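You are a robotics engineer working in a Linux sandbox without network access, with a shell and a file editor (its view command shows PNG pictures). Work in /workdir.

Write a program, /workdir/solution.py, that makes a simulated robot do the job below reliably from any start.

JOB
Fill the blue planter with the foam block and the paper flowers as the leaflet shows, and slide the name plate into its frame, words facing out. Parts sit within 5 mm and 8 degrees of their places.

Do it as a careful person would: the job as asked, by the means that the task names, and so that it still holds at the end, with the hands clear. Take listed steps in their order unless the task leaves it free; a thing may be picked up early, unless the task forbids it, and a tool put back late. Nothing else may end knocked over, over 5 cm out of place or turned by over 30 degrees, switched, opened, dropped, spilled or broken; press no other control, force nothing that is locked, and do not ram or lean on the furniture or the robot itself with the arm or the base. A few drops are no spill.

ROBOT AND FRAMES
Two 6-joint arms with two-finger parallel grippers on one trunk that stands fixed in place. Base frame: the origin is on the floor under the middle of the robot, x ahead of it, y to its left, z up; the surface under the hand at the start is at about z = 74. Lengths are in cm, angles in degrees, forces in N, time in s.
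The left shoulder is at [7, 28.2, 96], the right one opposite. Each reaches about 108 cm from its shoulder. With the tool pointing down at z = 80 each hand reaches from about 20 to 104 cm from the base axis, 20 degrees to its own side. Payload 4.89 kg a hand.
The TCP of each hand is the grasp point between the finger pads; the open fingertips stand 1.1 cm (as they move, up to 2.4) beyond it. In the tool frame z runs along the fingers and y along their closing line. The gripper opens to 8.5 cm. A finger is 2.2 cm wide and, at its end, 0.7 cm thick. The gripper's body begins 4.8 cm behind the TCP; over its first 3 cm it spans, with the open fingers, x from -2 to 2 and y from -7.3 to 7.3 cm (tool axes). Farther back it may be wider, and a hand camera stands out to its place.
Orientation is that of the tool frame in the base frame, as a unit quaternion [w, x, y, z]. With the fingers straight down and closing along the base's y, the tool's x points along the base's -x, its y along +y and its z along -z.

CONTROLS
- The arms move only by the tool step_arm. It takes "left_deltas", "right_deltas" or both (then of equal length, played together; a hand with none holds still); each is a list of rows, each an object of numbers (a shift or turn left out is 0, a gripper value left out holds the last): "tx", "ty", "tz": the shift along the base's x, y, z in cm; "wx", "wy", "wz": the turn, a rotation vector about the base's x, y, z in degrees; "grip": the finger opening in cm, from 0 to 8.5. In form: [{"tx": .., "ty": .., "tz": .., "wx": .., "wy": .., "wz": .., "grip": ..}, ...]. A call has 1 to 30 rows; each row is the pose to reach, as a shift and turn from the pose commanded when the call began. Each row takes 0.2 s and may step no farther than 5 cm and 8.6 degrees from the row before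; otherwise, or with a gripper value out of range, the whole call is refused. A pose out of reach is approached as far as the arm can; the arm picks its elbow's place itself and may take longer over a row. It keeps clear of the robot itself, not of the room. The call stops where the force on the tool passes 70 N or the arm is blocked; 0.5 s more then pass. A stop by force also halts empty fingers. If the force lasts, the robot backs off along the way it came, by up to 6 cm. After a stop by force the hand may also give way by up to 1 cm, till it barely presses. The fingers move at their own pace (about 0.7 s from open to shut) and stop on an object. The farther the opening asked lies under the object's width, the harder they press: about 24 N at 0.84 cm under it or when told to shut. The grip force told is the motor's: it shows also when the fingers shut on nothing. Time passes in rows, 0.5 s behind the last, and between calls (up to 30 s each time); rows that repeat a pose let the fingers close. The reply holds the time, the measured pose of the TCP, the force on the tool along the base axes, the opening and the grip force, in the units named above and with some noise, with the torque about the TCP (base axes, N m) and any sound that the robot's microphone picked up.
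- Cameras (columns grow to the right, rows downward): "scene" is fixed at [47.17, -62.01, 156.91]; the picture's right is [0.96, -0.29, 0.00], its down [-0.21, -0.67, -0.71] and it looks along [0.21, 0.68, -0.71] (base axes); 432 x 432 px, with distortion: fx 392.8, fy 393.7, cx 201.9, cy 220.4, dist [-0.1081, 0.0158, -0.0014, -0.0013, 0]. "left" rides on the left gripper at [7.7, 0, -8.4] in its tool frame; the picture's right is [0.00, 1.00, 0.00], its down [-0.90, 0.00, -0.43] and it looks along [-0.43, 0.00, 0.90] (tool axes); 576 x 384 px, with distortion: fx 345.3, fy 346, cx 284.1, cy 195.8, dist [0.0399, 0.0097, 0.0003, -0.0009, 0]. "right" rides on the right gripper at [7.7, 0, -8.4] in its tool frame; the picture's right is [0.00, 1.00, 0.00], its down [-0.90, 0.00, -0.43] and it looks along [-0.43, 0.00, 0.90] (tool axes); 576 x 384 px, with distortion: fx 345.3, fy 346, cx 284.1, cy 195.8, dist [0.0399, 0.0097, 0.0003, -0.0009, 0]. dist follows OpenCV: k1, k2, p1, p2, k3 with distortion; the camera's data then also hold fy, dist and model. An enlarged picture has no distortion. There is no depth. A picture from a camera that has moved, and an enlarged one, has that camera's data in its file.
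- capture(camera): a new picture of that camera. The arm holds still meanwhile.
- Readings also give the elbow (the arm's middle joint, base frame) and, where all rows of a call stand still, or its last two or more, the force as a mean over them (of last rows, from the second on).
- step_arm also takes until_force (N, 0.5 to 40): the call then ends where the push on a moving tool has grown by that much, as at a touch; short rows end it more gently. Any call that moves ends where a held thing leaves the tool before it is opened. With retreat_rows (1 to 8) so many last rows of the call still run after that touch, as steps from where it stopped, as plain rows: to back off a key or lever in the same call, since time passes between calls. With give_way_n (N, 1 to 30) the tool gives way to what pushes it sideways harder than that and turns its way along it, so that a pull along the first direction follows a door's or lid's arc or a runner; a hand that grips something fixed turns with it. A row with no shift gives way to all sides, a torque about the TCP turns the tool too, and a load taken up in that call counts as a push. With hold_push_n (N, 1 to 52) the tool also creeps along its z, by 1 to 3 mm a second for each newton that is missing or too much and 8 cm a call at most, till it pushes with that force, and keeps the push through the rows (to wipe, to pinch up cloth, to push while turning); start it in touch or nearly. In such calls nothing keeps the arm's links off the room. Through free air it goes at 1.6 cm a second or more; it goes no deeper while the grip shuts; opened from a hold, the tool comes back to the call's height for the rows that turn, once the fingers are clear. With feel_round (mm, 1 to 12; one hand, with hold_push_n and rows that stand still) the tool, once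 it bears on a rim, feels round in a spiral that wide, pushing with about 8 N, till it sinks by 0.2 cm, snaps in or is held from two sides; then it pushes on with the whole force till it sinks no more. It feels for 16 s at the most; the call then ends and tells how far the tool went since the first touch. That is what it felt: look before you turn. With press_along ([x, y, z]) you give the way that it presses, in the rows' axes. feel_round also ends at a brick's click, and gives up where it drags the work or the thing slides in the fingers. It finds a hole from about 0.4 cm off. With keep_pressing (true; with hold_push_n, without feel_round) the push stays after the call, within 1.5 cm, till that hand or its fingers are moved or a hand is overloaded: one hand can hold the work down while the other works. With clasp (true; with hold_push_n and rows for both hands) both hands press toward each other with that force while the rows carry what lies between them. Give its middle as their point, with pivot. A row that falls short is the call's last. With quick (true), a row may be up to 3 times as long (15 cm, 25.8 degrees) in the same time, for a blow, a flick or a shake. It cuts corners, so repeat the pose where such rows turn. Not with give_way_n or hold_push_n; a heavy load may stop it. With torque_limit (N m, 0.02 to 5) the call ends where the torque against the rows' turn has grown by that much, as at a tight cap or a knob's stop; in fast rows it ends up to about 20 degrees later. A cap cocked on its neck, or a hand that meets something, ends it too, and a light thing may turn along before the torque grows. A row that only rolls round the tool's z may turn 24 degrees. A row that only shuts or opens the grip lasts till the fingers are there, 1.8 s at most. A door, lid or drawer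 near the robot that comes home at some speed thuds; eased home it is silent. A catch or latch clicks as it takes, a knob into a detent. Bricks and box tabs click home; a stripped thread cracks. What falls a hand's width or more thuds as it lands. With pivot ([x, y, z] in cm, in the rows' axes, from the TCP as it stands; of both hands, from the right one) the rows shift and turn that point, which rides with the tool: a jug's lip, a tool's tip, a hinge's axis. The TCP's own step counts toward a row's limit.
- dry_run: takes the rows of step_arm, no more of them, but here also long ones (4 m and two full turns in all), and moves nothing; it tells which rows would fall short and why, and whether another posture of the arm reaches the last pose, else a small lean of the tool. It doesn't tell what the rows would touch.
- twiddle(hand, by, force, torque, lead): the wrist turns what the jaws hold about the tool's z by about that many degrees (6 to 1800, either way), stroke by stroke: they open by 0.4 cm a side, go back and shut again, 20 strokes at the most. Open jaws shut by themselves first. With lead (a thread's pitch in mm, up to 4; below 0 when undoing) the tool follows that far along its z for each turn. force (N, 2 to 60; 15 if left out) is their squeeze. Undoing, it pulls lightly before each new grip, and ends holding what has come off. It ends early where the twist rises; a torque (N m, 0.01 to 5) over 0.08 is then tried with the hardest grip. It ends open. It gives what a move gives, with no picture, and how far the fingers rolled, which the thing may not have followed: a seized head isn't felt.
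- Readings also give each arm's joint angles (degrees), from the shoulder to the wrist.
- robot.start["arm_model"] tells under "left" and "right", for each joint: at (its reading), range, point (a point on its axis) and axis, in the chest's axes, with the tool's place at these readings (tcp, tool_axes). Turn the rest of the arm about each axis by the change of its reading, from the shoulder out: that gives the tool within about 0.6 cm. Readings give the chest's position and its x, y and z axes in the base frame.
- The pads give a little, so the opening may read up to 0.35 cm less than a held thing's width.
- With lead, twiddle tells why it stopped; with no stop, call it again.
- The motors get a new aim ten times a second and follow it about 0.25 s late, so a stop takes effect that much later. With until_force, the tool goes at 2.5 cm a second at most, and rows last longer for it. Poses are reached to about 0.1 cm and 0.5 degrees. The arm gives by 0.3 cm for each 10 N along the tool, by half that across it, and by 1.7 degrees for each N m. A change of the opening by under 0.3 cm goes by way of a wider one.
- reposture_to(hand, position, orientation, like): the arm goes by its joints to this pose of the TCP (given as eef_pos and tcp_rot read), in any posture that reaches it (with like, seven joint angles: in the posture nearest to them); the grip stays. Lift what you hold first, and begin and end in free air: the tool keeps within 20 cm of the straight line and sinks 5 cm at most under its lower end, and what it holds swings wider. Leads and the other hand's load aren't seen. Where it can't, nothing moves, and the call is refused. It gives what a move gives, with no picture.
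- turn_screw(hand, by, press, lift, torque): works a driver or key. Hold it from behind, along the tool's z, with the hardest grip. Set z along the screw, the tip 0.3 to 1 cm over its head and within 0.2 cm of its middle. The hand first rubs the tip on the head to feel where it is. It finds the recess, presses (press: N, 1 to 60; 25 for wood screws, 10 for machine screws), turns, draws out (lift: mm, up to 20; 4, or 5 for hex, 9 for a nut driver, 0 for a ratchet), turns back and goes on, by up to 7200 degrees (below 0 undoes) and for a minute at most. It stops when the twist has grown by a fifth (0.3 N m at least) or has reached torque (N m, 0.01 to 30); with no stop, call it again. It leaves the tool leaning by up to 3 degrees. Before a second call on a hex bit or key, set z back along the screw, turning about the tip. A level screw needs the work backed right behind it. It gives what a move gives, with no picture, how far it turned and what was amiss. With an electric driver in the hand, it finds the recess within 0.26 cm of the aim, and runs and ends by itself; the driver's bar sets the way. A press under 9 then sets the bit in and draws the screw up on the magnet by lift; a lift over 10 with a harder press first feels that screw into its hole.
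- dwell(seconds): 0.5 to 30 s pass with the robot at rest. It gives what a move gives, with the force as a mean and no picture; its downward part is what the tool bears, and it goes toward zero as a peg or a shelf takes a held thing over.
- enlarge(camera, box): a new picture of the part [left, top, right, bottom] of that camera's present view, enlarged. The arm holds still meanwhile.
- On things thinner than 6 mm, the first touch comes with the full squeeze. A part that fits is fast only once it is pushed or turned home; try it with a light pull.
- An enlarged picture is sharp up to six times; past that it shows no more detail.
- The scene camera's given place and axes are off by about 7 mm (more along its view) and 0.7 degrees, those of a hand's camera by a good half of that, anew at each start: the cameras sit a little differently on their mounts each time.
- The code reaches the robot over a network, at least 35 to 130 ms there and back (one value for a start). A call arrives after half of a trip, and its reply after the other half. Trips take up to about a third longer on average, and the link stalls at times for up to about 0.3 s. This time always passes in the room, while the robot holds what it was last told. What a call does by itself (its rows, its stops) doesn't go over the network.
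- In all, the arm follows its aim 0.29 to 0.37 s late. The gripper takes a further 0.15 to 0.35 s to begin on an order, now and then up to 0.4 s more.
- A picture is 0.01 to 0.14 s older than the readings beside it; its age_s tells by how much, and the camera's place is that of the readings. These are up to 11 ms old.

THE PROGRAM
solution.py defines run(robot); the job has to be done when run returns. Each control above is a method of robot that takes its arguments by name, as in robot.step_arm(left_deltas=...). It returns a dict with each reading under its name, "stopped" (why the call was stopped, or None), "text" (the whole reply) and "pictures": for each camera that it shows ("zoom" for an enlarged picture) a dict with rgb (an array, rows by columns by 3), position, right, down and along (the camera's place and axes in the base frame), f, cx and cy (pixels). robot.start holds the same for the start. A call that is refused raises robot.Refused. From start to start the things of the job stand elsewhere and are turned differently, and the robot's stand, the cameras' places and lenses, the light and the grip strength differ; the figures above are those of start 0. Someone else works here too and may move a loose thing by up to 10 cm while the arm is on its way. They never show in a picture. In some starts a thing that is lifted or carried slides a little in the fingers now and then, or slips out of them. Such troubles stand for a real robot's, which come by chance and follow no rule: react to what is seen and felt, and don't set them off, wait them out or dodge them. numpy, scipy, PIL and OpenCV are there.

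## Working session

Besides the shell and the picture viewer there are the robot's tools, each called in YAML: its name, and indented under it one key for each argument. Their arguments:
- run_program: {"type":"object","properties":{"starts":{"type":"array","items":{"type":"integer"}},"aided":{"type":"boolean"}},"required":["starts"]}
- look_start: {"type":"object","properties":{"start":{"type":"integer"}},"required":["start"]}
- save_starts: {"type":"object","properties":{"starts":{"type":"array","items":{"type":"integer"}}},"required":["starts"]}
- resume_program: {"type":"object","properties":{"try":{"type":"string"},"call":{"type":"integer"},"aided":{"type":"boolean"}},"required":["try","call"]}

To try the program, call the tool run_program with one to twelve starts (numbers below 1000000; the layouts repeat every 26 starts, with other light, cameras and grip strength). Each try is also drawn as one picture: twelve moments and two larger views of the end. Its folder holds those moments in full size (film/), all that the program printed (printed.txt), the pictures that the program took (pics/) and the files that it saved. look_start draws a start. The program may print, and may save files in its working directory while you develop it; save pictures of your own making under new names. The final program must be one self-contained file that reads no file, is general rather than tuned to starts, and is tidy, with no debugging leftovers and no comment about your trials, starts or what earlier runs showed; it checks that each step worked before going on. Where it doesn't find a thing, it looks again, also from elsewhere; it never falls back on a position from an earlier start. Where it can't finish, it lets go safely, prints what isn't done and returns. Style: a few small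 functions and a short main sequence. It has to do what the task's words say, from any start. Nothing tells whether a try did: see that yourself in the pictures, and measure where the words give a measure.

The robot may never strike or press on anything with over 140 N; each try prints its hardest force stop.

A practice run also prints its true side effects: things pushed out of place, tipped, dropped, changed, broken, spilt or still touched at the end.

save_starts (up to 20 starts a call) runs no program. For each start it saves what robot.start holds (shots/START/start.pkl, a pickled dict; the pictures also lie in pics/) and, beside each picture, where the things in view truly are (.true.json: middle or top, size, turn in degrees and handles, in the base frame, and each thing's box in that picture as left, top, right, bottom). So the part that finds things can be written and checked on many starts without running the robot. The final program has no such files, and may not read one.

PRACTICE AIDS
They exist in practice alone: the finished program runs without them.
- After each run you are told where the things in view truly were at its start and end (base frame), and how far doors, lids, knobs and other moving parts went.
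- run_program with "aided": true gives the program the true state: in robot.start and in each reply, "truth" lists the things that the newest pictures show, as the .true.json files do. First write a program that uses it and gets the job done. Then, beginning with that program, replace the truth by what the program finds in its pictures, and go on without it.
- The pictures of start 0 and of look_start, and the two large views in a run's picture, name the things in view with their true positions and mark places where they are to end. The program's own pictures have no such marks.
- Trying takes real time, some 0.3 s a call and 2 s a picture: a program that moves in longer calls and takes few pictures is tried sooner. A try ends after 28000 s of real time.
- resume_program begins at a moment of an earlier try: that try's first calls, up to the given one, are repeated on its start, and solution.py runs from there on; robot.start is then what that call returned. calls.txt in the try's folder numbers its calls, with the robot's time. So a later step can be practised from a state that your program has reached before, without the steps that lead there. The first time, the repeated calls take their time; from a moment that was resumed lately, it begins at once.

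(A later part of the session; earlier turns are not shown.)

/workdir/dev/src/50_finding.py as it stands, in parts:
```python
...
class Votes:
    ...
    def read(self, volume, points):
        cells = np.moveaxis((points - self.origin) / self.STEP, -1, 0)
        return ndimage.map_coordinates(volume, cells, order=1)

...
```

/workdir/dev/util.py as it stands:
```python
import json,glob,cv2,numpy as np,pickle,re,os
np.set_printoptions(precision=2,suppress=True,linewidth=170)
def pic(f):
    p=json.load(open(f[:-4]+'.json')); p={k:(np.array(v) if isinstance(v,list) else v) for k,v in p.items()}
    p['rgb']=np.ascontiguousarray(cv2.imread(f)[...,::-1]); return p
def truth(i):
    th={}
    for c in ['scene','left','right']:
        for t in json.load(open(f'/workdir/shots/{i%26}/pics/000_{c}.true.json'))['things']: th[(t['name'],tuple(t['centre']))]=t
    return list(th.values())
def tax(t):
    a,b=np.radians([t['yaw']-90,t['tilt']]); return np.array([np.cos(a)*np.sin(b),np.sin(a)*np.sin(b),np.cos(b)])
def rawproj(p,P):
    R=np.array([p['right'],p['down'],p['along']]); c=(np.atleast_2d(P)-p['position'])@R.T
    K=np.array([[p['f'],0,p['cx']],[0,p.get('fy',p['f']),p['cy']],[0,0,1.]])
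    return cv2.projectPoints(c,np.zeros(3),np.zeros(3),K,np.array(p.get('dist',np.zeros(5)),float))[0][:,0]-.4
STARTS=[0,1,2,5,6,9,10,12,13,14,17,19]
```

```bash
cd /workdir/dev/src; cat 80_handling.py 90_steps.py
```

```text
# ---------------------------------------------------------------- picking up and putting down

APPROACH, LEAST_ROOM = 8.0, 0.42


@dataclass
class Grasps:
    """Ways to take a part at one place."""
    poses: np.ndarray       # of the tool, in the part's frame
    costs: np.ndarray
    widths: tuple           # the least and the most that the fingers may find there
    opening: float


@dataclass
class Move:
    """How a part is to be taken and where it is to be let go."""
    cost: float
    hand: str
    part: object
    start: np.ndarray       # the part's pose, or one that looks the same
    goal: np.ndarray
    grasp: np.ndarray
    widths: tuple
    opening: float


def hand_costs(rig, hand, poses, opening, obstacles, slack=0):
    """How awkward it is for the hand to come straight in to each of the poses."""
    other = rig.balls(OTHER[hand], parking(OTHER[hand]))
    room = np.where(arm_balls(hand, shift(APPROACH * Z) @ poses)[1], 3.0, -9.0)
    for back in (0, 1.5, 3.5, APPROACH):
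        fit_so_far = room >= LEAST_ROOM
        more = rig.room(hand, poses[fit_so_far] @ shift(-back * Z), opening, obstacles, other, slack=slack)
        room[fit_so_far] = np.minimum(room[fit_so_far], more)
    across = np.maximum(-SIDE[hand] * at(poses)[..., 1], 0)
    cost = 1.5 * np.maximum(1.5 - room, 0) + 0.04 * across + 0.002 * abs(wrist_roll(hand, poses))
    return np.where(room >= LEAST_ROOM, cost, np.inf)


def plan_move(rig, part, starts, grasps, goals, start_costs=0, goal_costs=0, slack=0):
    """The best move of the part to one of the goals, or None. The goals may differ from grasp to grasp."""
    obstacles, moves = rig.obstacles([part]), []
    goals = np.broadcast_to(goals, (len(goals), *grasps.poses.shape))
    for hand in SIDE:
        begin = hand_costs(rig, hand, starts[:, None] @ grasps.poses, grasps.opening, obstacles, slack)
        usable = np.isfinite(begin.min(0))
        if usable.any():
            poses, ends = grasps.poses[usable], goals[:, usable]
            begin = begin[:, usable] + np.reshape(start_costs, (-1, 1))
            end = hand_costs(rig, hand, ends @ poses, grasps.opening, obstacles) + np.reshape(goal_costs, (-1, 1))
            total = begin.min(0) + end.min(0) + grasps.costs[usable]
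            best = total.argmin()
            moves.append(Move(total[best], hand, part, starts[begin[:, best].argmin()],
                              ends[end[:, best].argmin(), best], poses[best], grasps.widths, grasps.opening))
    return min((move for move in moves if move.cost < np.inf), key=lambda move: move.cost, default=None)


def plan_box(rig, box, goal, depth):
    """The move of a box that is gripped from above, so deep and as near its middle as can be."""
    width, offsets = box.size[1], np.repeat([0, -0.15, 0.15, -0.3, 0.3], 2) * box.size[0]
    poses = frame(np.outer(offsets, X) + Z * (finger_reach(width) - depth), -Z, X) @ spin(Z, [0, 180] * 5)
    for spare in (1.7, 0.9):
        grasps = Grasps(poses, 0.5 * abs(offsets), (width, width), min(width + spare, WIDE_OPEN))
        if move := plan_move(rig, box, box.pose[None], grasps, goal[None, None]):
            return move
    raise Trouble(f"the {box} cannot be reached")


def flower_grasps(flower, handle, spare):
    """The grasps at this handle, with the fingers so much wider open than need be."""
    places, radii = np.array(flower.species.girth)[:, 1:]
    own, opening = moved(inverse(flower.pose), flower.balls()), handle.widths[1] + spare
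    poses, costs = [], []
    for slant, depth, roll in product(handle.slants, handle.depths, handle.rolls):
        cos, sin = np.cos(np.radians(slant)), np.sin(np.radians(slant))
        place = handle.place or np.min(places - (1.35 + radii * abs(cos)) / sin)
        way = -(cos * Z + sin * X)
        pose = frame(place * Z + (depth - finger_reach(opening)) * way, way, -Z) @ spin(Z, roll)
        body = moved(pose, gripper_balls(opening)[-7:])[:, None]
        clear = np.min(length(own[:, :3] - body[..., :3]) - own[:, 3] - body[..., 3]) > 0
        if clear and (handle.place or depth + 0.6 * abs(cos) > 0.22):
            poses.append(pose)
            costs.append(-4 * depth - 0.5 * place)
    return Grasps(np.array(poses), np.array(costs), handle.widths, opening)


def spun(flower):
    """Poses that look the same as the flower's, and how far their x axes are turned from the top."""
    sides = np.arange(-180, 180, 10)
    return frame(at(flower.pose), axis(flower.pose, 2), Z + 0.01 * X) @ spin(Z, sides), abs(sides)


def plan_flower(rig, flower, grasps, goals, goal_costs, slack=0):
    starts, sides = spun(flower)
    return plan_move(rig, flower, starts, grasps, goals, 0.02 * sides, goal_costs, slack)


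def pick_up(rig, move, free=None):
    """Takes the part; with free, its pose is first corrected in these ways by a look from close by."""
    hand, part = move.hand, move.part
    note("pick", part, hand, round(move.cost, 2), "tool z", axis(move.start @ move.grasp, 2), "grasp", at(move.grasp), axis(move.grasp, 2))
    part.pose = move.start
    rig.park(OTHER[hand])
    rig.grip(hand, move.opening)
    rig.go(hand, part.pose @ move.grasp @ shift(-APPROACH * Z))
    if free is not None:
        seen = measure(part, [rig.picture(hand, part.balls()[:, :3])], free)
        if not (seen and sits_at(part.pose, move.start, 1.5, 8)):
            raise Trouble(f"the {part} is not seen where it was")
    grasp = part.pose @ move.grasp
    rig.slide(hand, grasp @ shift(-APPROACH * Z))
    rig.slide(hand, grasp @ shift(-Z), 0.5, until_force=4)
    if not rig.slide(hand, grasp, 0.2, until_force=4):
        rig.slide(hand, shift(0.2 * Z) @ rig.aim[hand])
    if length(at(grasp) - at(rig.pose(hand))) < 0.5:
        rig.grip(hand, 0)
        note("gap", rig.gap(hand), at(rig.pose(hand)) - at(grasp))
        if max(move.widths[0] - 0.5, 0.1) < rig.gap(hand) < move.widths[1] + 0.4:
            rig.held[hand], rig.move = part, move
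            part.pose = rig.pose(hand) @ inverse(move.grasp)
            rig.slide(hand, shift(APPROACH * Z) @ rig.aim[hand], 0.6)
            return
    let_go(rig, hand, move.opening)
    raise Trouble(f"the fingers did not get the {part}")


def let_go(rig, hand, opening):
    rig.grip(hand, opening)
    rig.slide(hand, rig.aim[hand] @ shift(-APPROACH * Z), 0.6)


def bring(rig, hand, pose):
    """Carries the held part to this pose."""
    rig.go(hand, pose @ rig.hold(hand))


def set_down(rig, move):
    """Lowers the held part to the move's goal, or until it stands on something, and lets go."""
    bring(rig, move.hand, shift(APPROACH * Z) @ move.goal)
    goal = move.goal @ rig.hold(move.hand)
    if rig.slide(move.hand, shift(Z) @ goal, 0.5, until_force=4):
        rig.slide(move.hand, goal, 0.2, until_force=4)
    let_go(rig, move.hand, move.opening)


def ease_through(rig, hand, stops, force, near_enough):
    """Leads the held part slowly through these poses; backs out and tells so if it meets a force."""
    hold, start = rig.hold(hand), rig.aim[hand]
    stops = [start, *(stops @ hold)]
    poses = np.concatenate([[*line(a, b, 0.3), b] for a, b in zip(stops[:-1], stops[1:])])
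    done = rig.follow(hand, poses, until_force=force)
    note("ease", done, len(poses), at(rig.pose(hand)) - at(stops[-1]), rig.reading[f"{hand}_wrist_force"])
    if done or length(at(rig.pose(hand)) - at(stops[-1])) < near_enough:
        return True
    rig.slide(hand, shift(Z * (at(start) - at(rig.aim[hand]))[2]) @ rig.aim[hand], 0.4)
    return False
# ---------------------------------------------------------------- the steps of the job

@dataclass(frozen=True)
class Fitting:
    """How a box goes into the planter; everything is in the planter's frame."""
    home: np.ndarray
    waiting: tuple      # the shift from home at which the other hand looks at it
    marks: np.ndarray   # points of the box that this hand should see
    view: tuple         # from how far to the side and how high, in degrees
    way_in: list        # for the leading bottom corner: shift along x and y, height over the rim, tilts

    def stops(self, box):
        corner, steps = box.size * [0.5, 0.5, -1], np.array(self.way_in, float)
        places = steps[:, :3] + (at(self.home) + corner) * [1, 1, 0]
        return shift(places) @ turn(np.c_[steps[:, 3:], np.zeros(len(steps))]) @ shift(-corner)


# On its way in, each box dips one corner first and then feels for two walls in turn.
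PLATE_FITTING = Fitting(
    PLATE_HOME, (0, -3, 7), grid([-3.5, 3.5], [-0.15], [-4.4, -2.3]).reshape(-1, 3), (25, 28),
    [(-0.45, -0.3, 0.7, 0, 0), (-0.45, -0.3, -0.3, 0, 0), (-0.45, 0.15, -0.3, 0, 0), (-0.45, 0.13, -0.9, 0, 4.3),
     (0.27, 0.13, -0.9, 0, 4.3), (0.23, 0.12, -1.0, 0, 0), (0.23, 0.1, -2.6, 0, 0)])
FOAM_FITTING = Fitting(
    FOAM_HOME, (0, -8, 9), HOLES, (50, 45),
    [(-0.45, -0.4, 0.7, -8, 2.2), (-0.45, -0.4, -0.4, -8, 2.2), (0.32, -0.4, -0.4, -8, 2.2), (0.25, -0.4, -0.4, -8, 0),
     (0.25, 0.25, -0.4, -8, 0), (0.24, 0.17, -0.5, 0, 0), (0.24, 0.17, -2.1, 0, 0)])
RIM = grid([-11, 11], [-3.2, 3.2], [0]).reshape(-1, 3)
ROUNDS, SPARE_MOVES = 12, 5


def follow_planter(rig, pictures):
    """Measures the planter again, searching for it if need be; tells whether the pictures showed it."""
    planter, contents = rig.scene.planter, [p for p in rig.scene.contents() if p not in rig.held.values()]
    before = planter.pose
    found = measure(planter, pictures, ON_TABLE)
    if not found:
        pictures = overview(rig, next(hand for hand in SIDE if hand not in rig.held), 0 * Z)
        planter.pose = find_planter(Votes(pictures, rig.table), pictures, rig.scene)
    for part in contents:
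        part.pose = planter.pose @ inverse(before) @ part.pose
    return found


def free_places(rig, flower):
    """Poses in which the flower could lie and be taken for planting, and their costs."""
    scene = rig.scene
    obstacles = cKDTree(np.vstack([scene.points([flower]), scene.bouquet(), scene.edge]))
    rest = frame(np.zeros(3), heading(np.arange(0, 360, 20), flower.species.slope), Z)
    poses = (shift(scene.ground[::37] + 0.5 * Z)[:, None] @ rest).reshape(-1, 4, 4)
    balls = moved(inverse(flower.pose), flower.balls())[::2]
    centres = carry(poses, balls[:, :3])
    room = np.minimum(obstacles.query(centres, distance_upper_bound=6)[0] - balls[:, 3], 4).min(1)
    costs = 0.05 * length(at(poses) - at(scene.planter.pose) + 12 * X) - room
    costs[room < 0.8] = np.inf
    best = np.argsort(costs)[:600]
    grasp = flower_grasps(flower, replace(FOR_PLANTING, slants=[59], depths=[0.15]), 1.4).poses[0]
    costs = costs[best] + np.min([hand_costs(rig, hand, poses[best] @ grasp, 2, obstacles) for hand in SIDE], 0)
    order = np.argsort(costs)[:120:3]
    return poses[best[order]], costs[order]


def lay_aside(rig, flowers):
    """Lays one of the flowers, or else one close to them, on a free part of the table, if it can."""
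    crowd = cKDTree(np.vstack([flower.skin() for flower in flowers]))
    near = [f for f in rig.scene.loose if f not in flowers and crowd.query(f.skin())[0].min() < 2.5]
    for slack, flower in product((0, 0.7), sorted(flowers + near, key=lambda f: is_covered(rig.scene, f))):
        goals, costs = free_places(rig, flower)
        for spare, handle in product((1.4, 0.7), flower.species.handles):
            if move := plan_flower(rig, flower, flower_grasps(flower, handle, spare), goals[:, None], costs, slack):
                pick_up(rig, move, SIDEWAYS if handle is STEM else UNTURNED)
                set_down(rig, move)
                return True
    return False


def is_covered(scene, flower):
    """Whether another flower lies on this one."""
    own = flower.balls()
    for other in (other.balls() for other in scene.loose if other is not flower):
        offsets = other[:, None, :3] - own[:, :3]
        touching = length(offsets) < other[:, None, 3] + own[:, 3] + 0.3
        if touching.any() and unit(offsets[touching].sum(0))[2] > 0.4:
            return True
    return False


def lies_on_a_box(rig, flower):
    scene = rig.scene
    margins = ((scene.planter, 0.8 if scene.faces_away() else -0.3), (scene.foam, -0.3))
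    outlines = [Box(box.name, box.size + 2 * margin * (X + Y), box.pose) for box, margin in margins]
    return any(length(outline.outside(flower.skin())[:, :2]).min() == 0 for outline in outlines)


def will_be_hemmed_in(rig, flower):
    """Whether the flower's stem will be out of reach once the planter is full."""
    obstacles = cKDTree(np.vstack([rig.scene.clutter, rig.scene.bouquet()]))
    grasps = flower_grasps(flower, STEM, 0.7)
    poses = spun(flower)[0][:, None] @ grasps.poses
    return all(hand_costs(rig, hand, poses, grasps.opening, obstacles).min() == np.inf for hand in SIDE)


def clear_away(rig, test):
    """Lays aside the flowers that the test holds for, and tells whether none of them is left."""
    for _ in PLAN:
        flowers = [flower for flower in rig.scene.loose if test(rig, flower)]
        if not (flowers and lay_aside(rig, flowers)):
            break
    return not flowers


def turn_planter(rig):
    """Turns the planter round, so that its front can be reached."""
    planter = rig.scene.planter
    move = plan_box(rig, planter, planter.pose @ spin(Z, 180), 2.2)
    pick_up(rig, move, ON_TABLE)
    set_down(rig, move)


def fit_box(rig, box, fitting):
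    """Puts the plate or the foam into the planter. The other hand watches how it is held."""
    planter, stops = rig.scene.planter, fitting.stops(box)
    move = plan_box(rig, box, planter.pose @ stops[-1], 1.3)
    pick_up(rig, move, ON_TABLE if box is rig.scene.foam else None)
    hand = move.hand
    for side, height in fitting.view + np.array([(0, 0), (15, 10), (-15, 0), (30, 0), (0, 20)]):
        bring(rig, hand, planter.pose @ shift(fitting.waiting) @ fitting.home)
        marks, rim = carry(box.pose, fitting.marks), carry(planter.pose, RIM)
        ways = heading(azimuth(-axis(planter.pose, 1)) + np.array([-side, side]), height)
        watcher = rig.face(np.vstack([marks, rim[::2]]), ways, 30, [planter], clear_of=planter.pose @ stops[-1] @ rig.hold(hand))
        from_above = rig.picture(hand)
        if not (follow_planter(rig, [rig.picture(watcher, rim), from_above])
                and measure(box, [rig.picture(watcher, marks), from_above], BETWEEN_PADS)):
            continue
        rig.slide(hand, planter.pose @ shift(2 * Z) @ stops[0] @ rig.hold(hand))
        rig.slide(hand, planter.pose @ stops[0] @ rig.hold(hand), 0.5)
        if ease_through(rig, hand, planter.pose @ stops[1:], 6, 0.8):
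            break
    else:
        raise Trouble(f"the {box} does not go in")
    let_go(rig, hand, move.opening)
    box.pose = planter.pose @ fitting.home
    pictures = [rig.picture(watcher, carry(planter.pose, RIM)), rig.picture(hand)]
    follow_planter(rig, pictures)
    pictures.append(rig.picture(watcher, carry(box.pose, fitting.marks)))
    seen = measure(box, pictures, LOOSE if box is rig.scene.foam else BETWEEN_PADS)
    if not (seen and sits_at(box.pose, planter.pose @ fitting.home)):
        raise Trouble(f"the {box} is not seen to sit in its place")


def fit_plate(rig):
    scene = rig.scene
    near_side = either_way(scene.plate.pose, lambda pose: axis(pose, 1)[0])
    if not any(see_plate(rig, pose) for pose in (near_side, near_side @ spin(Z, 180), scene.planter.pose @ PLATE_HOME)):
        raise Trouble("the name plate is not to be seen")
    if not scene.plate_is_home():
        fit_box(rig, scene.plate, PLATE_FITTING)


def plan_planting(rig, flower, index):
    sides = np.arange(-120, 121, 10)
    for spare in (1.4, 0.7):
        grasps = flower_grasps(flower, FOR_PLANTING, spare)
        lowest = carry(grasps.poses, gripper_balls(grasps.opening)[:13, :3])[..., 2].min(1)
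        lifts = np.maximum(HOLE_DEPTH + 0.5 - lowest, 0.3)
        goals = rig.scene.home(index) @ spin(Z, sides)[:, None] @ shift(np.outer(lifts, Z))
        if move := plan_flower(rig, flower, grasps, goals, 0.03 * abs(sides)):
            return move


def plant(rig, move, index):
    """Sticks the flower into its hole. The other hand watches the stem from the side."""
    scene, hand, flower = rig.scene, move.hand, move.part
    end = inverse(scene.home(index)) @ move.goal
    above = shift(Z * (HOLE_DEPTH + 0.6 - at(end)[2])) @ end
    pick_up(rig, move, SIDEWAYS)
    for side, height in ((90, 32), (60, 40), (75, 24), (50, 30), (90, 45)):
        rig.go(hand, shift(Z) @ scene.home(index) @ end @ move.grasp @ shift(-APPROACH * Z))
        hole = at(scene.home(index)) + HOLE_DEPTH * Z
        targets = np.vstack([hole, flower.point(np.array([0, 1.5, flower.species.head[0]]))])
        ways = heading(azimuth(axis(flower.pose, 0)) + np.array([-side, side]), height)
        watcher = rig.face(targets, ways, 28, [scene.foam], clear_of=scene.home(index) @ end @ rig.hold(hand))
        pictures = [rig.picture(watcher, targets), rig.picture(hand, targets[:2])]
        if not (follow_planter(rig, pictures + [rig.picture(watcher)]) and measure(flower, pictures, ANY_WAY)):
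            continue
        measure(scene.foam, pictures, ON_TABLE * [1, 1, 0, 0, 0, 0], (0.4, 0.2))
        rig.slide(hand, scene.home(index) @ shift(Z) @ above @ rig.hold(hand), 0.7)
        rig.slide(hand, scene.home(index) @ above @ rig.hold(hand), 0.4)
        if ease_through(rig, hand, scene.home(index) @ end[None], 3, 0.25):
            break
    else:
        raise Trouble(f"the {flower} does not go in")
    let_go(rig, hand, move.opening)
    flower.pose = scene.home(index)
    if not scene.stands_in(flower, index, front_views(rig)):
        raise Trouble(f"the {flower} does not stand in its hole")
    scene.loose.remove(flower)
    scene.planted[index] = flower


def plant_all(rig, species):
    scene, spare_moves = rig.scene, SPARE_MOVES
    while holes := [i for i, (kind, _, _) in enumerate(PLAN) if kind is species and i not in scene.planted]:
        pairs = [(flower, i) for i in holes for flower in scene.loose if flower.colour == PLAN[i][1]]
        pairs = [pair for pair in pairs if not is_covered(scene, pair[0])] or pairs
        if not pairs:
            raise Trouble(f"a {PLAN[holes[0]][1]} {species.name} is not to be seen")
        for flower, index in pairs:
            if move := plan_planting(rig, flower, index):
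                plant(rig, move, index)
                break
        else:
            spare_moves -= 1
            if spare_moves < 0 or not lay_aside(rig, [flower for flower, _ in pairs]):
                raise Trouble(f"the {flower} cannot be reached")


def work(rig):
    """Does the steps that are still open, in the leaflet's order."""
    scene = rig.scene
    if not (clear_away(rig, lies_on_a_box) or scene.foam_is_home()):
        raise Trouble("a flower that lies in the way cannot be reached")
    if scene.faces_away():
        turn_planter(rig)
    clear_away(rig, will_be_hemmed_in)
    if not scene.plate_is_home():
        fit_plate(rig)
    if not scene.foam_is_home():
        fit_box(rig, scene.foam, FOAM_FITTING)
        clear_away(rig, will_be_hemmed_in)
    plant_all(rig, TULIP)
    plant_all(rig, DAISY)


def withdraw(rig):
    """Puts back what a hand still holds, and takes both hands out of the way."""
    with suppress(Trouble):
        if rig.held:
            set_down(rig, replace(rig.move, goal=rig.move.start))
    for hand in list(rig.held):
        with suppress(Trouble):
            rig.slide(hand, shift(-30 * Z) @ rig.aim[hand], 0.5, until_force=4)
        let_go(rig, hand, rig.move.opening)
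    for hand in 3 * list(SIDE):
        try:
            rig.park(hand, alone=True)
        except Trouble:
            rig.slide(hand, shift(3 * Z) @ rig.aim[hand], 0.5, until_force=8)


def run(robot):
    rig = Rig(robot)
    for hand in SIDE:
        rig.slide(hand, frame([*at(rig.pose(hand))[:2], HIGH], -Z, -X))
    for number in range(ROUNDS):
        try:
            withdraw(rig)
            expected = undone(rig.scene)
            survey(rig, number)
            note("undone", undone(rig.scene))
            if not undone(rig.scene):
                break
            if len(undone(rig.scene)) > len(expected):
                raise Trouble("a step that was done seems to be undone")
            work(rig)
        except (Trouble, robot.Refused) as trouble:
            note("TROUBLE", trouble)
            print(f"Looking again, because {trouble}.")
    withdraw(rig)
    print(f"Not done: {', '.join(undone(rig.scene))}." if undone(rig.scene) else "The planter is filled.")
```

```bash
cd /workdir; cat dev/off.py dev/m.py tmp/inhand.py dev/show.py; python dev/show.py 016_start90 3 560 288-291 297-300
```

```text
import sys,glob; sys.path.insert(0,'/workdir/dev')
for f in sorted(glob.glob('/workdir/dev/src/*.py')): exec(compile(open(f).read(),f,'exec'))
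from util import *
from mont import mont
import time
def load(run,cams=None,files=None):
    cams=cams or {h:Camera() for h in SIDE}; P=[]
    for f in files or sorted(glob.glob(f'{run}/pics/*.png')):
        h=f[:-4].split('_')[-1]
        if h not in SIDE or '/000_' in f: continue
        d=pic(f); T=frame(d['position'],d['along'],d['right'])@inverse(CAMERA); b=gripper_balls(8.5); b[:,:3]=carry(T,b[:,:3])
        p=Picture(d,cams[h],b); p.hand=h; p.name=f; P.append(p)
    for h in SIDE:
        if cams[h].gains is None: cams[h].balance([p for p in P if p.hand==h])
    return P,cams
PAL=np.array([(0,0,0),(90,90,90),(255,255,170),(255,255,255),(40,90,140),(0,170,0),(255,120,0),(200,130,255),(0,0,255),(0,130,255),(0,255,255),(200,0,140)],'u1')
def note(*a): print(*a)
def recorded(run):
    C=pickle.load(open(run+'/calls.pkl','rb')); files=[f for f in sorted(glob.glob(run+'/pics/*.png'),key=lambda f:int(f.split('/')[-1].split('_')[0])) if '/000_' not in f]; it=iter(files)
    for n,k,r in C:
        for p in r['pictures'].values(): p['file']=next(it)
    return C
def rgb(p):
    if 'rgb' not in p: p['rgb']=np.ascontiguousarray(cv2.imread(p['file'])[...,::-1])
    return p
class End(Exception): pass
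class Replay:
    Refused=ValueError
    def __init__(s,run,stop=None): s.start=pickle.load(open(run+'/start.pkl','rb')); s.C=recorded(run); s.n=0; s.stop=stop or len(s.C)
    def __getattr__(s,name):
        def call(**k):
            if s.n>=s.stop: raise End()
            n,k0,r=s.C[s.n]; s.n+=1
            if n!=name: raise End(f'diverged at {s.n}')
            for p in r['pictures'].values(): rgb(p)
            if 'left_eef_pos' in r: s.last=r
            return r
        return call
def replay(run,stop=None):
    """runs the try's own program on its recorded replies; gives its globals and the frames where it ended"""
    import traceback
    src=open(run+'/solution.py').read(); src=src[:src.index('import pickle, time\nLOG')]; G={'note':lambda *a:0,'pickle':type('P',(),{'dump':staticmethod(lambda *a:0)}),'open':lambda *a:0,'__name__':'__main__'}
    exec(compile(src,'sol','exec'),G)
    try: G['run'](Replay(run,stop)); return G,{}
    except Exception as e:
        fr={f.f_code.co_name:f.f_locals for f,_ in traceback.walk_tb(e.__traceback__)}; print('ended:',repr(e),list(fr)); return G,fr
def pictures(run,cams,a=0,b=None):
    st=pickle.load(open(run+'/start.pkl','rb')); P=[]
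    for i,(n,k,r) in enumerate(recorded(run),1):
        if 'left_eef_pos' in r: st=r
        if r['pictures'] and i>=a and (b is None or i<=b):
            h=k['camera']; A=Arms(type('R',(),{'start':st})); p=Picture(rgb(list(r['pictures'].values())[0]),cams[h],A.balls(h)[:len(gripper_balls(0))]); p.hand=h; p.n=i; P.append(p)
    return P
def surveyed(run):
    cams={h:Camera() for h in SIDE}; n=12 if int(run.split('/')[-1][:3])<16 else 14; P=pictures(run,cams,0,80)[:n+6]
    for h in SIDE: cams[h].balance([p for p in P[:n] if p.hand==h])
    foam=find_foam(Votes(P[:n],74.),P,5.2); foam,cn,rms=calibrate(list(cams.values()),P,foam)
    return cams,P,Scene(P,at(foam)[2]-5.2)

DEBUG=True
def old_surveyed(st):
    P,cams=load(f'runs/008_start{st}')
    foam=find_foam(Votes(P,74.),P,5.2); foam,cn,rms=calibrate(list(cams.values()),P,foam)
    print('foam z',at(foam)[2],rms); return cams,P,Scene(P,at(foam)[2]-5.2)
def judge(S,T):
    out=[]
    for t in T:
        if 'crepe' in t['name']:
            c=np.array(t['centre']); sp=TULIP if 'tulip' in t['name'] else DAISY
            fs=[f for f in S.flowers() if f.species is sp and f.colour==t['name'].split()[0]]
            if not fs: out.append(t['name']+' MISSING'); continue
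            d=min(length(f.point(9 if sp is TULIP else 3.65)-c) for f in fs); out.append(f"{t['name'][0]}{sp.name[0]} {d:.2f}")
    return out
def measures(run,stop=None):
    """replays a try and keeps the arguments of its measure calls"""
    src=open(run+'/solution.py').read(); src=src[:src.index('import pickle, time\nLOG')]
    import types,copy; M=types.ModuleType('sol'); sys.modules['sol']=M; G=M.__dict__; G.update(note=lambda *a:0,print=lambda *a:0)
    exec(compile(src,'sol','exec'),G); R=Replay(run,stop); out=[]; m=G['measure']
    def spy(part,pictures,free,*a,**k):
        e=dict(n=R.n,name=str(part),pose=part.pose.copy(),pictures=list(pictures),free=free,part=copy.copy(part),tool={h:G['Arms'].pose(type('A',(),{'reading':R.last}),h) for h in SIDE}); r=m(part,pictures,free,*a,**k); e.update(ok=r,after=part.pose.copy()); out.append(e); return r
    G['measure']=spy
    try: G['run'](R)
    except End as e: print('ended',R.n,e)
    return out
exec(open('/workdir/dev/off.py').read())
note=lambda *a:0
def M(run):
    out=pickle.load(open(f'/workdir/tmp/m_{run}.pkl','rb'))
    for e in out:
        e['pictures']=[]
        for d in e['pics']:
            p=Picture.__new__(Picture); p.camera=Camera(); p.camera.gains=d['gains']; p.camera.seat=d['seat']; p.mount=d['mount']; p.lens=d['lens']; p.rgb=d['rgb']; p.seen=d['seen']; e['pictures'].append(p)
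    return out
def rel(a,b): return np.r_[difference(np.eye(4),inverse(a)@b)]
RUNS=[f.split('m_')[-1][:-4] for f in sorted(glob.glob('/workdir/tmp/m_*.pkl'))]
exec(open('/workdir/dev/off.py').read())
from multiprocessing import Pool
import copy
note=lambda *a:0
def f(run):
    stop=[int(l[1:l.index(']')]) for l in open(run+'/log.txt') if 'pick' in l and 'tulip' in l and 'grasp [2.0' in l or 'pick' in l and 'tulip' in l and 'grasp [1.76' in l]
    M=measures(run,min(stop+[610])+30); out=[]
    for e in M:
        out.append(dict(n=e['n'],name=e['name'],pose=e['pose'],after=e['after'],free=e['free'],ok=e['ok'],tool=e['tool'],pics=[dict(mount=p.mount,lens=p.lens,rgb=p.rgb,seen=p.seen,gains=p.camera.gains,seat=p.camera.seat) for p in e['pictures']] if len(e['pictures'])<5 else []))
    pickle.dump(out,open('tmp/m_'+run[5:]+'.pkl','wb'))
runs=[r for r in sorted(glob.glob('runs/015_start*')) if os.path.exists(r+'/calls.pkl')]
with Pool(2) as p: p.map(f,runs,1)
import sys; exec(open('/workdir/dev/off.py').read())
run=sys.argv[1]; C=recorded(run); fs=[]
for a in sys.argv[4:]:
    lo,hi=(list(map(int,a.split('-')))*2)[:2] if '-' not in a else map(int,a.split('-'))
    for i in range(lo,hi+1):
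        for p in C[i-1][2]['pictures'].values():
            im=cv2.imread(p['file']); im=cv2.resize(im,(576,384),interpolation=cv2.INTER_AREA); cv2.putText(im,f"{i} {C[i-1][1]['camera']}",(4,16),0,.55,(0,0,255),2); fs.append(im)
mont(fs,int(sys.argv[2]),w=int(sys.argv[3]))Traceback (most recent call last):
  File "/workdir/dev/show.py", line 2, in <module>
    run=sys.argv[1]; C=recorded(run); fs=[]
                       ~~~~~~~~^^^^^
  File "<string>", line 19, in recorded
FileNotFoundError: [Errno 2] No such file or directory: '016_start90/calls.pkl'
```

View /workdir/tmp/a.png

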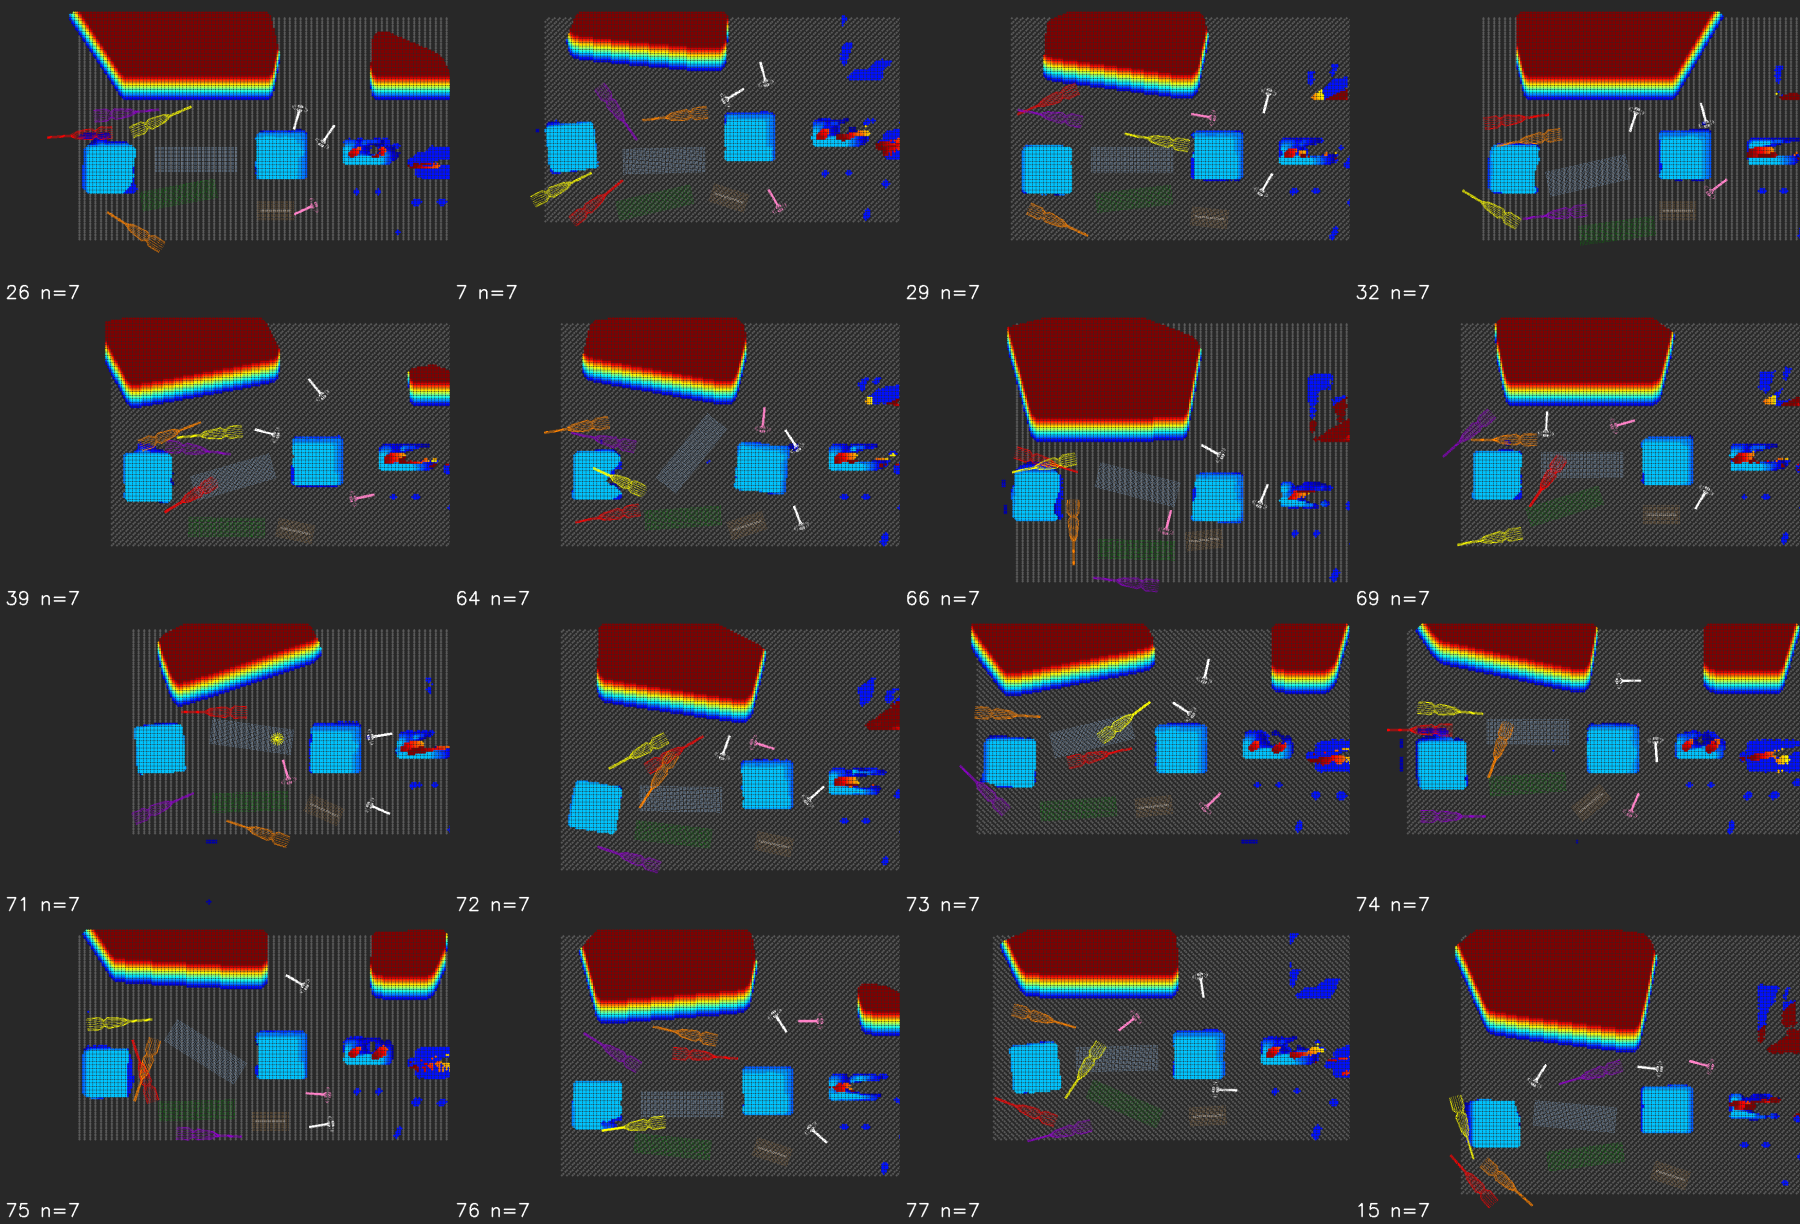

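```bash
cd /workdir; python dev/show.py runs/016_start90 3 500 288-291 297-300 336-339
```

```text
(no output)
```

View /workdir/tmp/a.png

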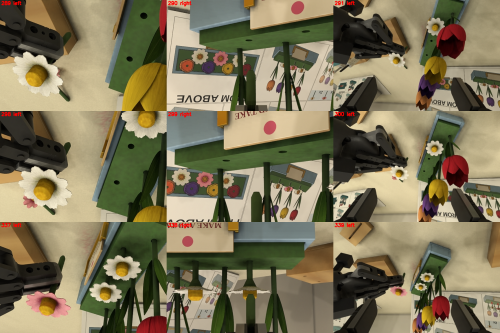

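```bash
cd /workdir; python dev/show.py runs/016_start90 3 1728 288-291 297-300
```

```text
(no output)
```

View /workdir/tmp/a.png

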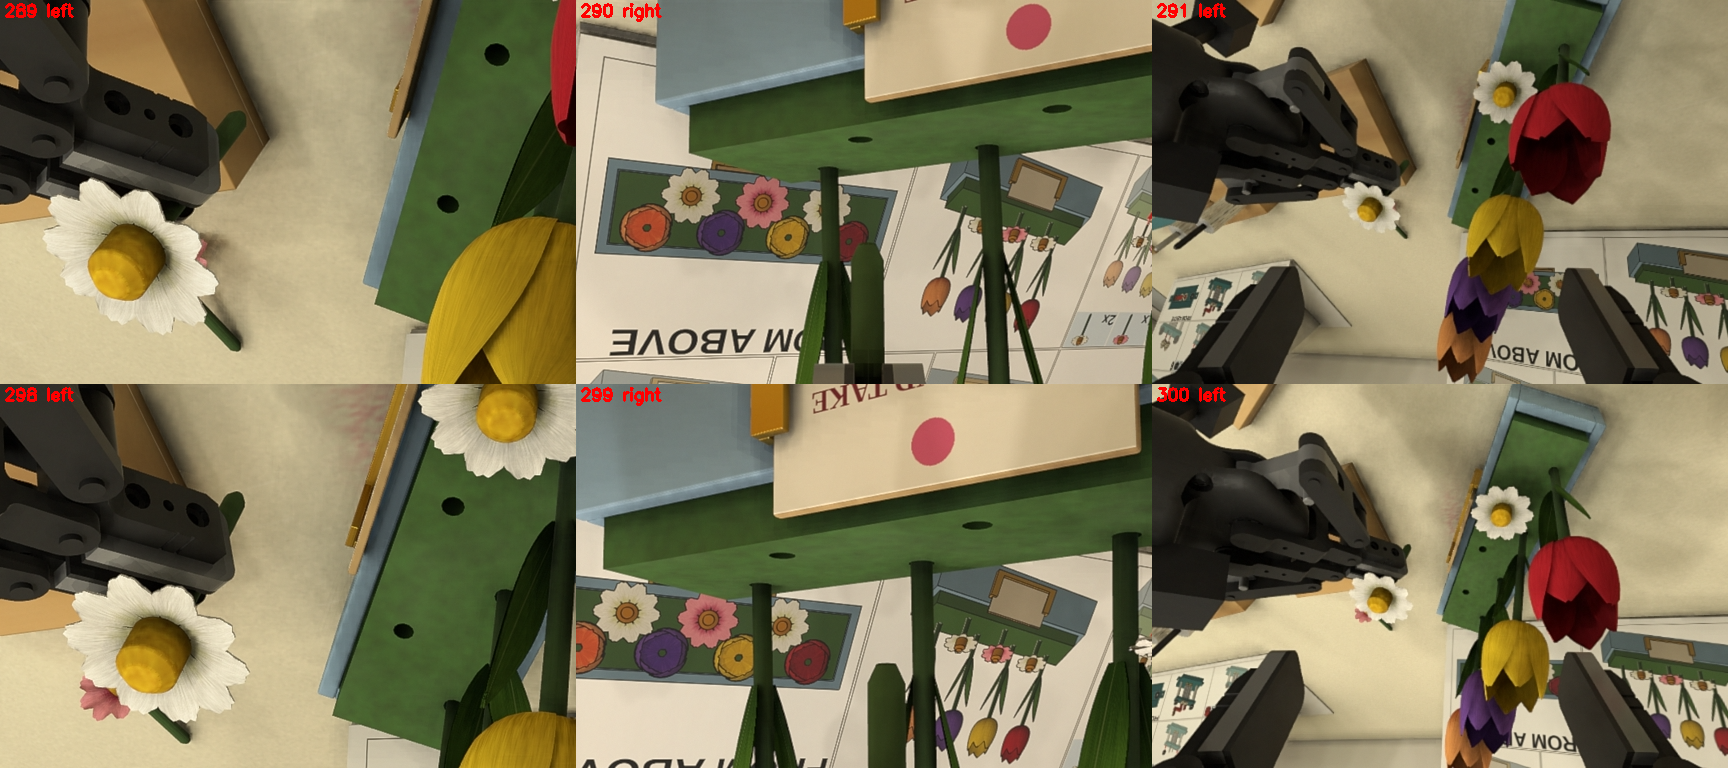

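```bash
cd /workdir; python - <<'E'
import glob,re
for f in sorted(glob.glob('runs/01[56]_start*/log.txt')):
    L=open(f).read().split('\n')[:400]; out=[]
    for i,l in enumerate(L):
        if 'measure foam' in l and i>1 and ('tulip' in L[i-1] or 'daisy' in L[i-1]) and 'measure planter' in L[i-2]:
            n=int(l.split()[3]); p=L[i-2]; pn=int(p.split()[3]); mv=[float(x) for x in re.search(r'moved \[(.*?)\]',p).group(1).split()]
            fm=[float(x) for x in re.search(r'moved \[(.*?)\]',l).group(1).split()]
            out.append(f"{L[i-1].split()[2][0]}{L[i-1].split()[3][0]} {n}/{pn} {mv[0]:.1f},{fm[0]:.1f}")
    print(f[5:-8],' | '.join(out))
E
```

```text
015_start64 rt 20/164 -0.0,-0.0 | yt 20/58 -0.0,-0.0 | pt 16/57 0.0,-0.1
015_start66 rt 17/160 -0.0,0.1 | yt 13/91 0.1,0.0 | yt 12/40 -0.0,-0.0 | pt 12/71 -0.0,0.0 | ot 12/145 0.1,-0.1 | wd 8/103 -0.1,0.1 | pd 8/86 0.1,0.0 | wd 4/60 0.0,-0.0
015_start69 rt 20/155 -0.0,0.0 | yt 14/82 0.1,-0.0 | pt 18/78 0.0,-0.1 | ot 8/56 -0.1,0.1 | wd 6/58 0.1,-0.2 | wd 2/61 -0.2,0.2 | pd 4/77 0.0,-0.1
015_start71 rt 20/143 0.0,0.0 | yt 20/75 -0.0,-0.0 | pt 18/75 0.3,-0.3 | ot 8/41 -0.2,0.2 | wd 10/99 -0.0,0.1 | pd 8/83 0.3,-0.3 | wd 4/38 -0.4,0.4
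015_start72 rt 20/120 -0.1,0.1 | pt 20/70 0.0,-0.1 | ot 14/103 0.1,-0.2 | yt 10/47 -0.0,0.1 | wd 8/74 -0.1,0.1 | pd 4/76 0.1,-0.0 | wd 0/38 -2.3,0.0 | wd 2/47 -0.1,0.0
015_start73 rt 20/155 -0.0,0.0 | yt 16/62 0.1,-0.1 | pt 18/81 -0.0,0.0 | ot 12/108 -0.0,-0.0 | wd 10/100 -0.1,0.2 | pd 8/86 0.0,-0.1 | wd 4/60 0.0,0.0
015_start74 rt 10/51 0.1,-0.0 | yt 14/82 0.0,0.0 | pt 17/118 -0.0,0.0
015_start75 rt 15/76 -0.1,0.0 | yt 11/91 -0.0,-0.0 | pt 11/144 0.1,-0.1 | ot 8/62 0.0,-0.1 | wd 10/64 -0.1,0.1 | pd 8/73 0.1,-0.1 | wd 3/63 0.1,-0.1
015_start76 rt 20/157 -0.0,0.0 | yt 20/82 0.0,-0.0 | pt 18/88 0.2,-0.2 | ot 8/39 -0.2,0.2 | wd 10/114 -0.0,0.1 | wd 10/84 0.0,-0.0 | pd 8/84 0.0,-0.0 | wd 0/30 -2.1,0.0 | wd 0/31 -2.3,-0.0 | wd 4/57 -0.0,-0.0
015_start77 rt 10/46 -0.0,0.0 | pt 20/119 0.1,-0.0 | ot 14/113 -0.0,0.0
016_start100 rt 10/50 0.0,-0.0 | yt 12/69 0.0,-0.0 | pt 10/98 0.0,-0.0 | ot 8/58 -0.1,0.1 | wd 10/99 -0.1,0.1 | pd 6/89 0.2,-0.2 | wd 4/97 0.0,-0.0
016_start101 rt 16/72 -0.1,0.1 | yt 13/71 -0.0,-0.1 | pt 13/99 0.1,-0.2 | pt 14/101 0.1,0.0 | ot 9/137 -0.1,0.0 | wd 6/59 -0.2,0.2 | pd 6/74 -0.1,-0.0 | wd 3/56 0.2,-0.2 | wd 3/47 -0.0,-0.2 | wd 3/47 0.0,-0.2
016_start103 rt 18/149 -0.1,0.0 | yt 18/105 0.0,-0.1 | pt 16/111 0.1,-0.1 | ot 12/114 0.0,0.0 | wd 10/115 -0.1,0.2 | pd 8/79 -0.1,0.1 | wd 4/54 0.0,0.0
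016_start80 rt 18/97 -0.0,0.0 | yt 18/84 0.0,0.0 | pt 18/106 0.2,-0.2 | ot 12/127 -0.1,0.0 | wd 10/63 -0.1,0.1 | pd 8/60 0.0,0.0 | wd 4/63 0.0,-0.1
016_start83 rt 10/71 0.1,-0.1 | yt 20/91 -0.1,0.2 | pt 18/100 0.1,-0.1 | ot 8/65 -0.0,0.0 | wd 10/111 -0.1,0.1 | pd 8/80 0.0,-0.0 | wd 4/57 -0.1,-0.1
016_start88 rt 12/64 0.1,-0.1 | yt 14/51 -0.0,-0.0 | ot 16/152 -0.1,0.1 | pt 14/78 0.0,-0.0 | wd 10/73 -0.1,0.1 | pd 8/74 0.0,-0.0 | wd 4/107 0.1,-0.1
016_start90 rt 20/155 0.0,-0.0 | yt 19/95 -0.0,0.1 | ot 10/42 0.2,-0.2 | pt 11/47 0.0,0.0 | wd 8/113 -0.2,0.2 | wd 0/33 -2.8,0.0 | wd 4/40 -2.8,0.2 | pd 0/45 -0.0,0.0 | pd 3/67 -0.0,-0.2
016_start92 rt 20/153 -0.0,0.0 | yt 20/88 -0.0,-0.0 | pt 16/75 -0.0,0.0 | ot 10/156 0.1,-0.2 | wd 10/96 -0.1,0.1 | pd 6/80 0.0,-0.0 | wd 2/62 0.1,-0.0
```

```bash
cd /workdir; for s in 100 83 103 101 88 92 80; do echo "== $s"; grep -n -B4 -A1 "TROUBLE" runs/016_start$s/log.txt | cut -c1-230; tail -1 runs/016_start$s/log.txt; done
```

```text
== 100
41-[127] measure foam 17 moved [-0.3   0.   -0.12  0.    0.56  0.  ] at [76.36  8.9  88.99]
42-[130] ease True 28 [-0.02  0.1   0.13] [0.4, 0.9, 4.1]
43-[134] measure planter 53 moved [ 0.06  0.05  0.   -0.    0.   -0.39] at [84.5   8.4  78.68]
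44-[135] measure foam 8 moved [ -0.35  -0.13  -0.55 -12.72   3.31  -0.58] at [84.38  8.76 79.53]
45:[135] TROUBLE the foam is not seen to sit in its place
46-[173] best planter 226
[445] cpu 86 robot time 1312.3
== 83
34-[99] measure plate 66 moved [ 0.    0.    0.02 -0.    0.01  0.  ] at [67.44 -9.07 87.04]
35-[102] ease True 26 [-0.09 -0.06  0.05] [-0.5, 0.8, -0.5]
36-[106] measure planter 71 moved [ 0.27 -0.01  0.   -0.    0.    0.15] at [73.93 -9.22 78.85]
37-[107] measure plate 0 moved [-1.07 -0.    1.57 -0.    3.    0.  ] at [70.29 -8.26 81.62]
38:[107] TROUBLE the plate is not seen to sit in its place
39-[143] best planter 702
[394] cpu 82 robot time 1137.9
== 103
25-[67] pick pink daisy right -3.68 tool z [ 0.11 -0.16 -0.98] grasp [1.85 0.   3.78] [-1.    0.   -0.09]
26-[69] measure pink daisy 37 moved [ 0.   -0.01  0.03  0.16  0.    0.  ] at [86.94 -2.94 74.24]
27-[73] gap 0.6 [-0.09  0.03 -0.04]
28-[84] measure plate 107 moved [ 0.2   0.16 -0.07  0.    0.   -1.95] at [ 63.17 -27.69  79.02]
29:[84] TROUBLE the plate cannot be reached
30-[122] best planter 932
--
38-[122] best foam block 94
39-[122] scene 73.98 planter [78.96 -2.33 78.57] -88.4 foam [66.35 -4.48 79.18] []
40-[122] loose red tulip [64.8 23.2 75.1] yellow tulip [ 91.9 -27.   75.2] purple tulip [58.2 13.7 75.1] orange tulip [90.1 17.8 75.1] white daisy [ 70.3 -32.1  75.2] white daisy [ 99.5 -25.8  75.2]
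41-[122] undone ['name plate', 'foam block', 'red tulip', 'yellow tulip', 'purple tulip', 'orange tulip', 'white daisy', 'pink daisy', 'white daisy']
42:[122] TROUBLE a step that was done seems to be undone
43-[158] best planter 724
--
54-[158] undone ['name plate', 'foam block', 'red tulip', 'yellow tulip', 'purple tulip', 'orange tulip', 'white daisy', 'pink daisy', 'white daisy']
55-[158] pick white daisy right -2.54 tool z [-0.01  0.19 -0.98] grasp [1.85 0.   3.78] [-1.    0.   -0.09]
56-[162] measure white daisy 18 moved [ 0.   -0.06  0.36 -0.21 -0.   -0.  ] at [67.89  5.99 79.3 ]
57-[165]   robot: stopped in row 4 (right hand): the force on the tool changed by as much as was asked; the commanded pose now lies on the row's line, as far along as the tool got ["stopped in row 4 (right hand): the force on the 
58:[167] TROUBLE the fingers did not get the white daisy
59-[203] best planter 760
--
130-[392] pick white daisy right -1.63 tool z [-0.1  -0.08 -0.99] grasp [1.69 0.   4.14] [-0.91  0.   -0.41]
131-[394] measure white daisy 51 moved [-0.   -0.02 -0.27  0.77 -0.   -0.  ] at [62.77 -3.65 74.39]
132-[398] gap 0.62 [ 0.01 -0.02  0.08]
133-[399]   robot: stopped in row 12 (right hand): the held thing left the tool; the commanded pose is now the measured one ['stopped in row 12 (right hand): the held thing left the tool; the commanded pose is now the measured one
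134:[399] TROUBLE the white daisy slipped out of the fingers
135-[438] best planter 347
[538] cpu 123 robot time 1533.0
== 101
44-[136] measure foam 42 moved [ 0.01 -0.06  0.02  0.12  0.21  0.17] at [80.92  0.56 80.01]
45-[136] pick red tulip right 0.44 tool z [ 0.07  0.42 -0.91] grasp [1.76 0.   5.51] [-0.86  0.   -0.52]
46-[141] measure red tulip 54 moved [ 0.   -0.91 -0.08 -3.17 -0.   -0.  ] at [ 93.92 -18.23  74.46]
47-[145] gap 0.6 [ 0.03 -0.02 -0.11]
48:[148] TROUBLE there is no free way for the left arm
49-[195] best planter 372
[454] cpu 90 robot time 1235.3
== 88
33-[92] measure plate 106 moved [ 0.12 -0.    0.1   0.    0.12 -0.  ] at [70.04  2.37 79.89]
34-[92] pick foam left 1.31 tool z [ 0.  0. -1.] grasp [0.   0.   0.74] [ 0.  0. -1.]
35-[97] measure foam 14 moved [-0.01 -0.02 -0.    0.    0.   -0.01] at [56.25  8.2  79.19]
36-[100]   robot: stopped in row 4 (left hand): the force on the tool changed by as much as was asked; the commanded pose now lies on the row's line, as far along as the tool got ["stopped in row 4 (left hand): the force on the to
37:[102] TROUBLE the fingers did not get the foam
38-[138] best planter 637
[419] cpu 89 robot time 1213.2
== 92
[370] cpu 77 robot time 1080.1
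== 80
[353] cpu 71 robot time 1046.1
```

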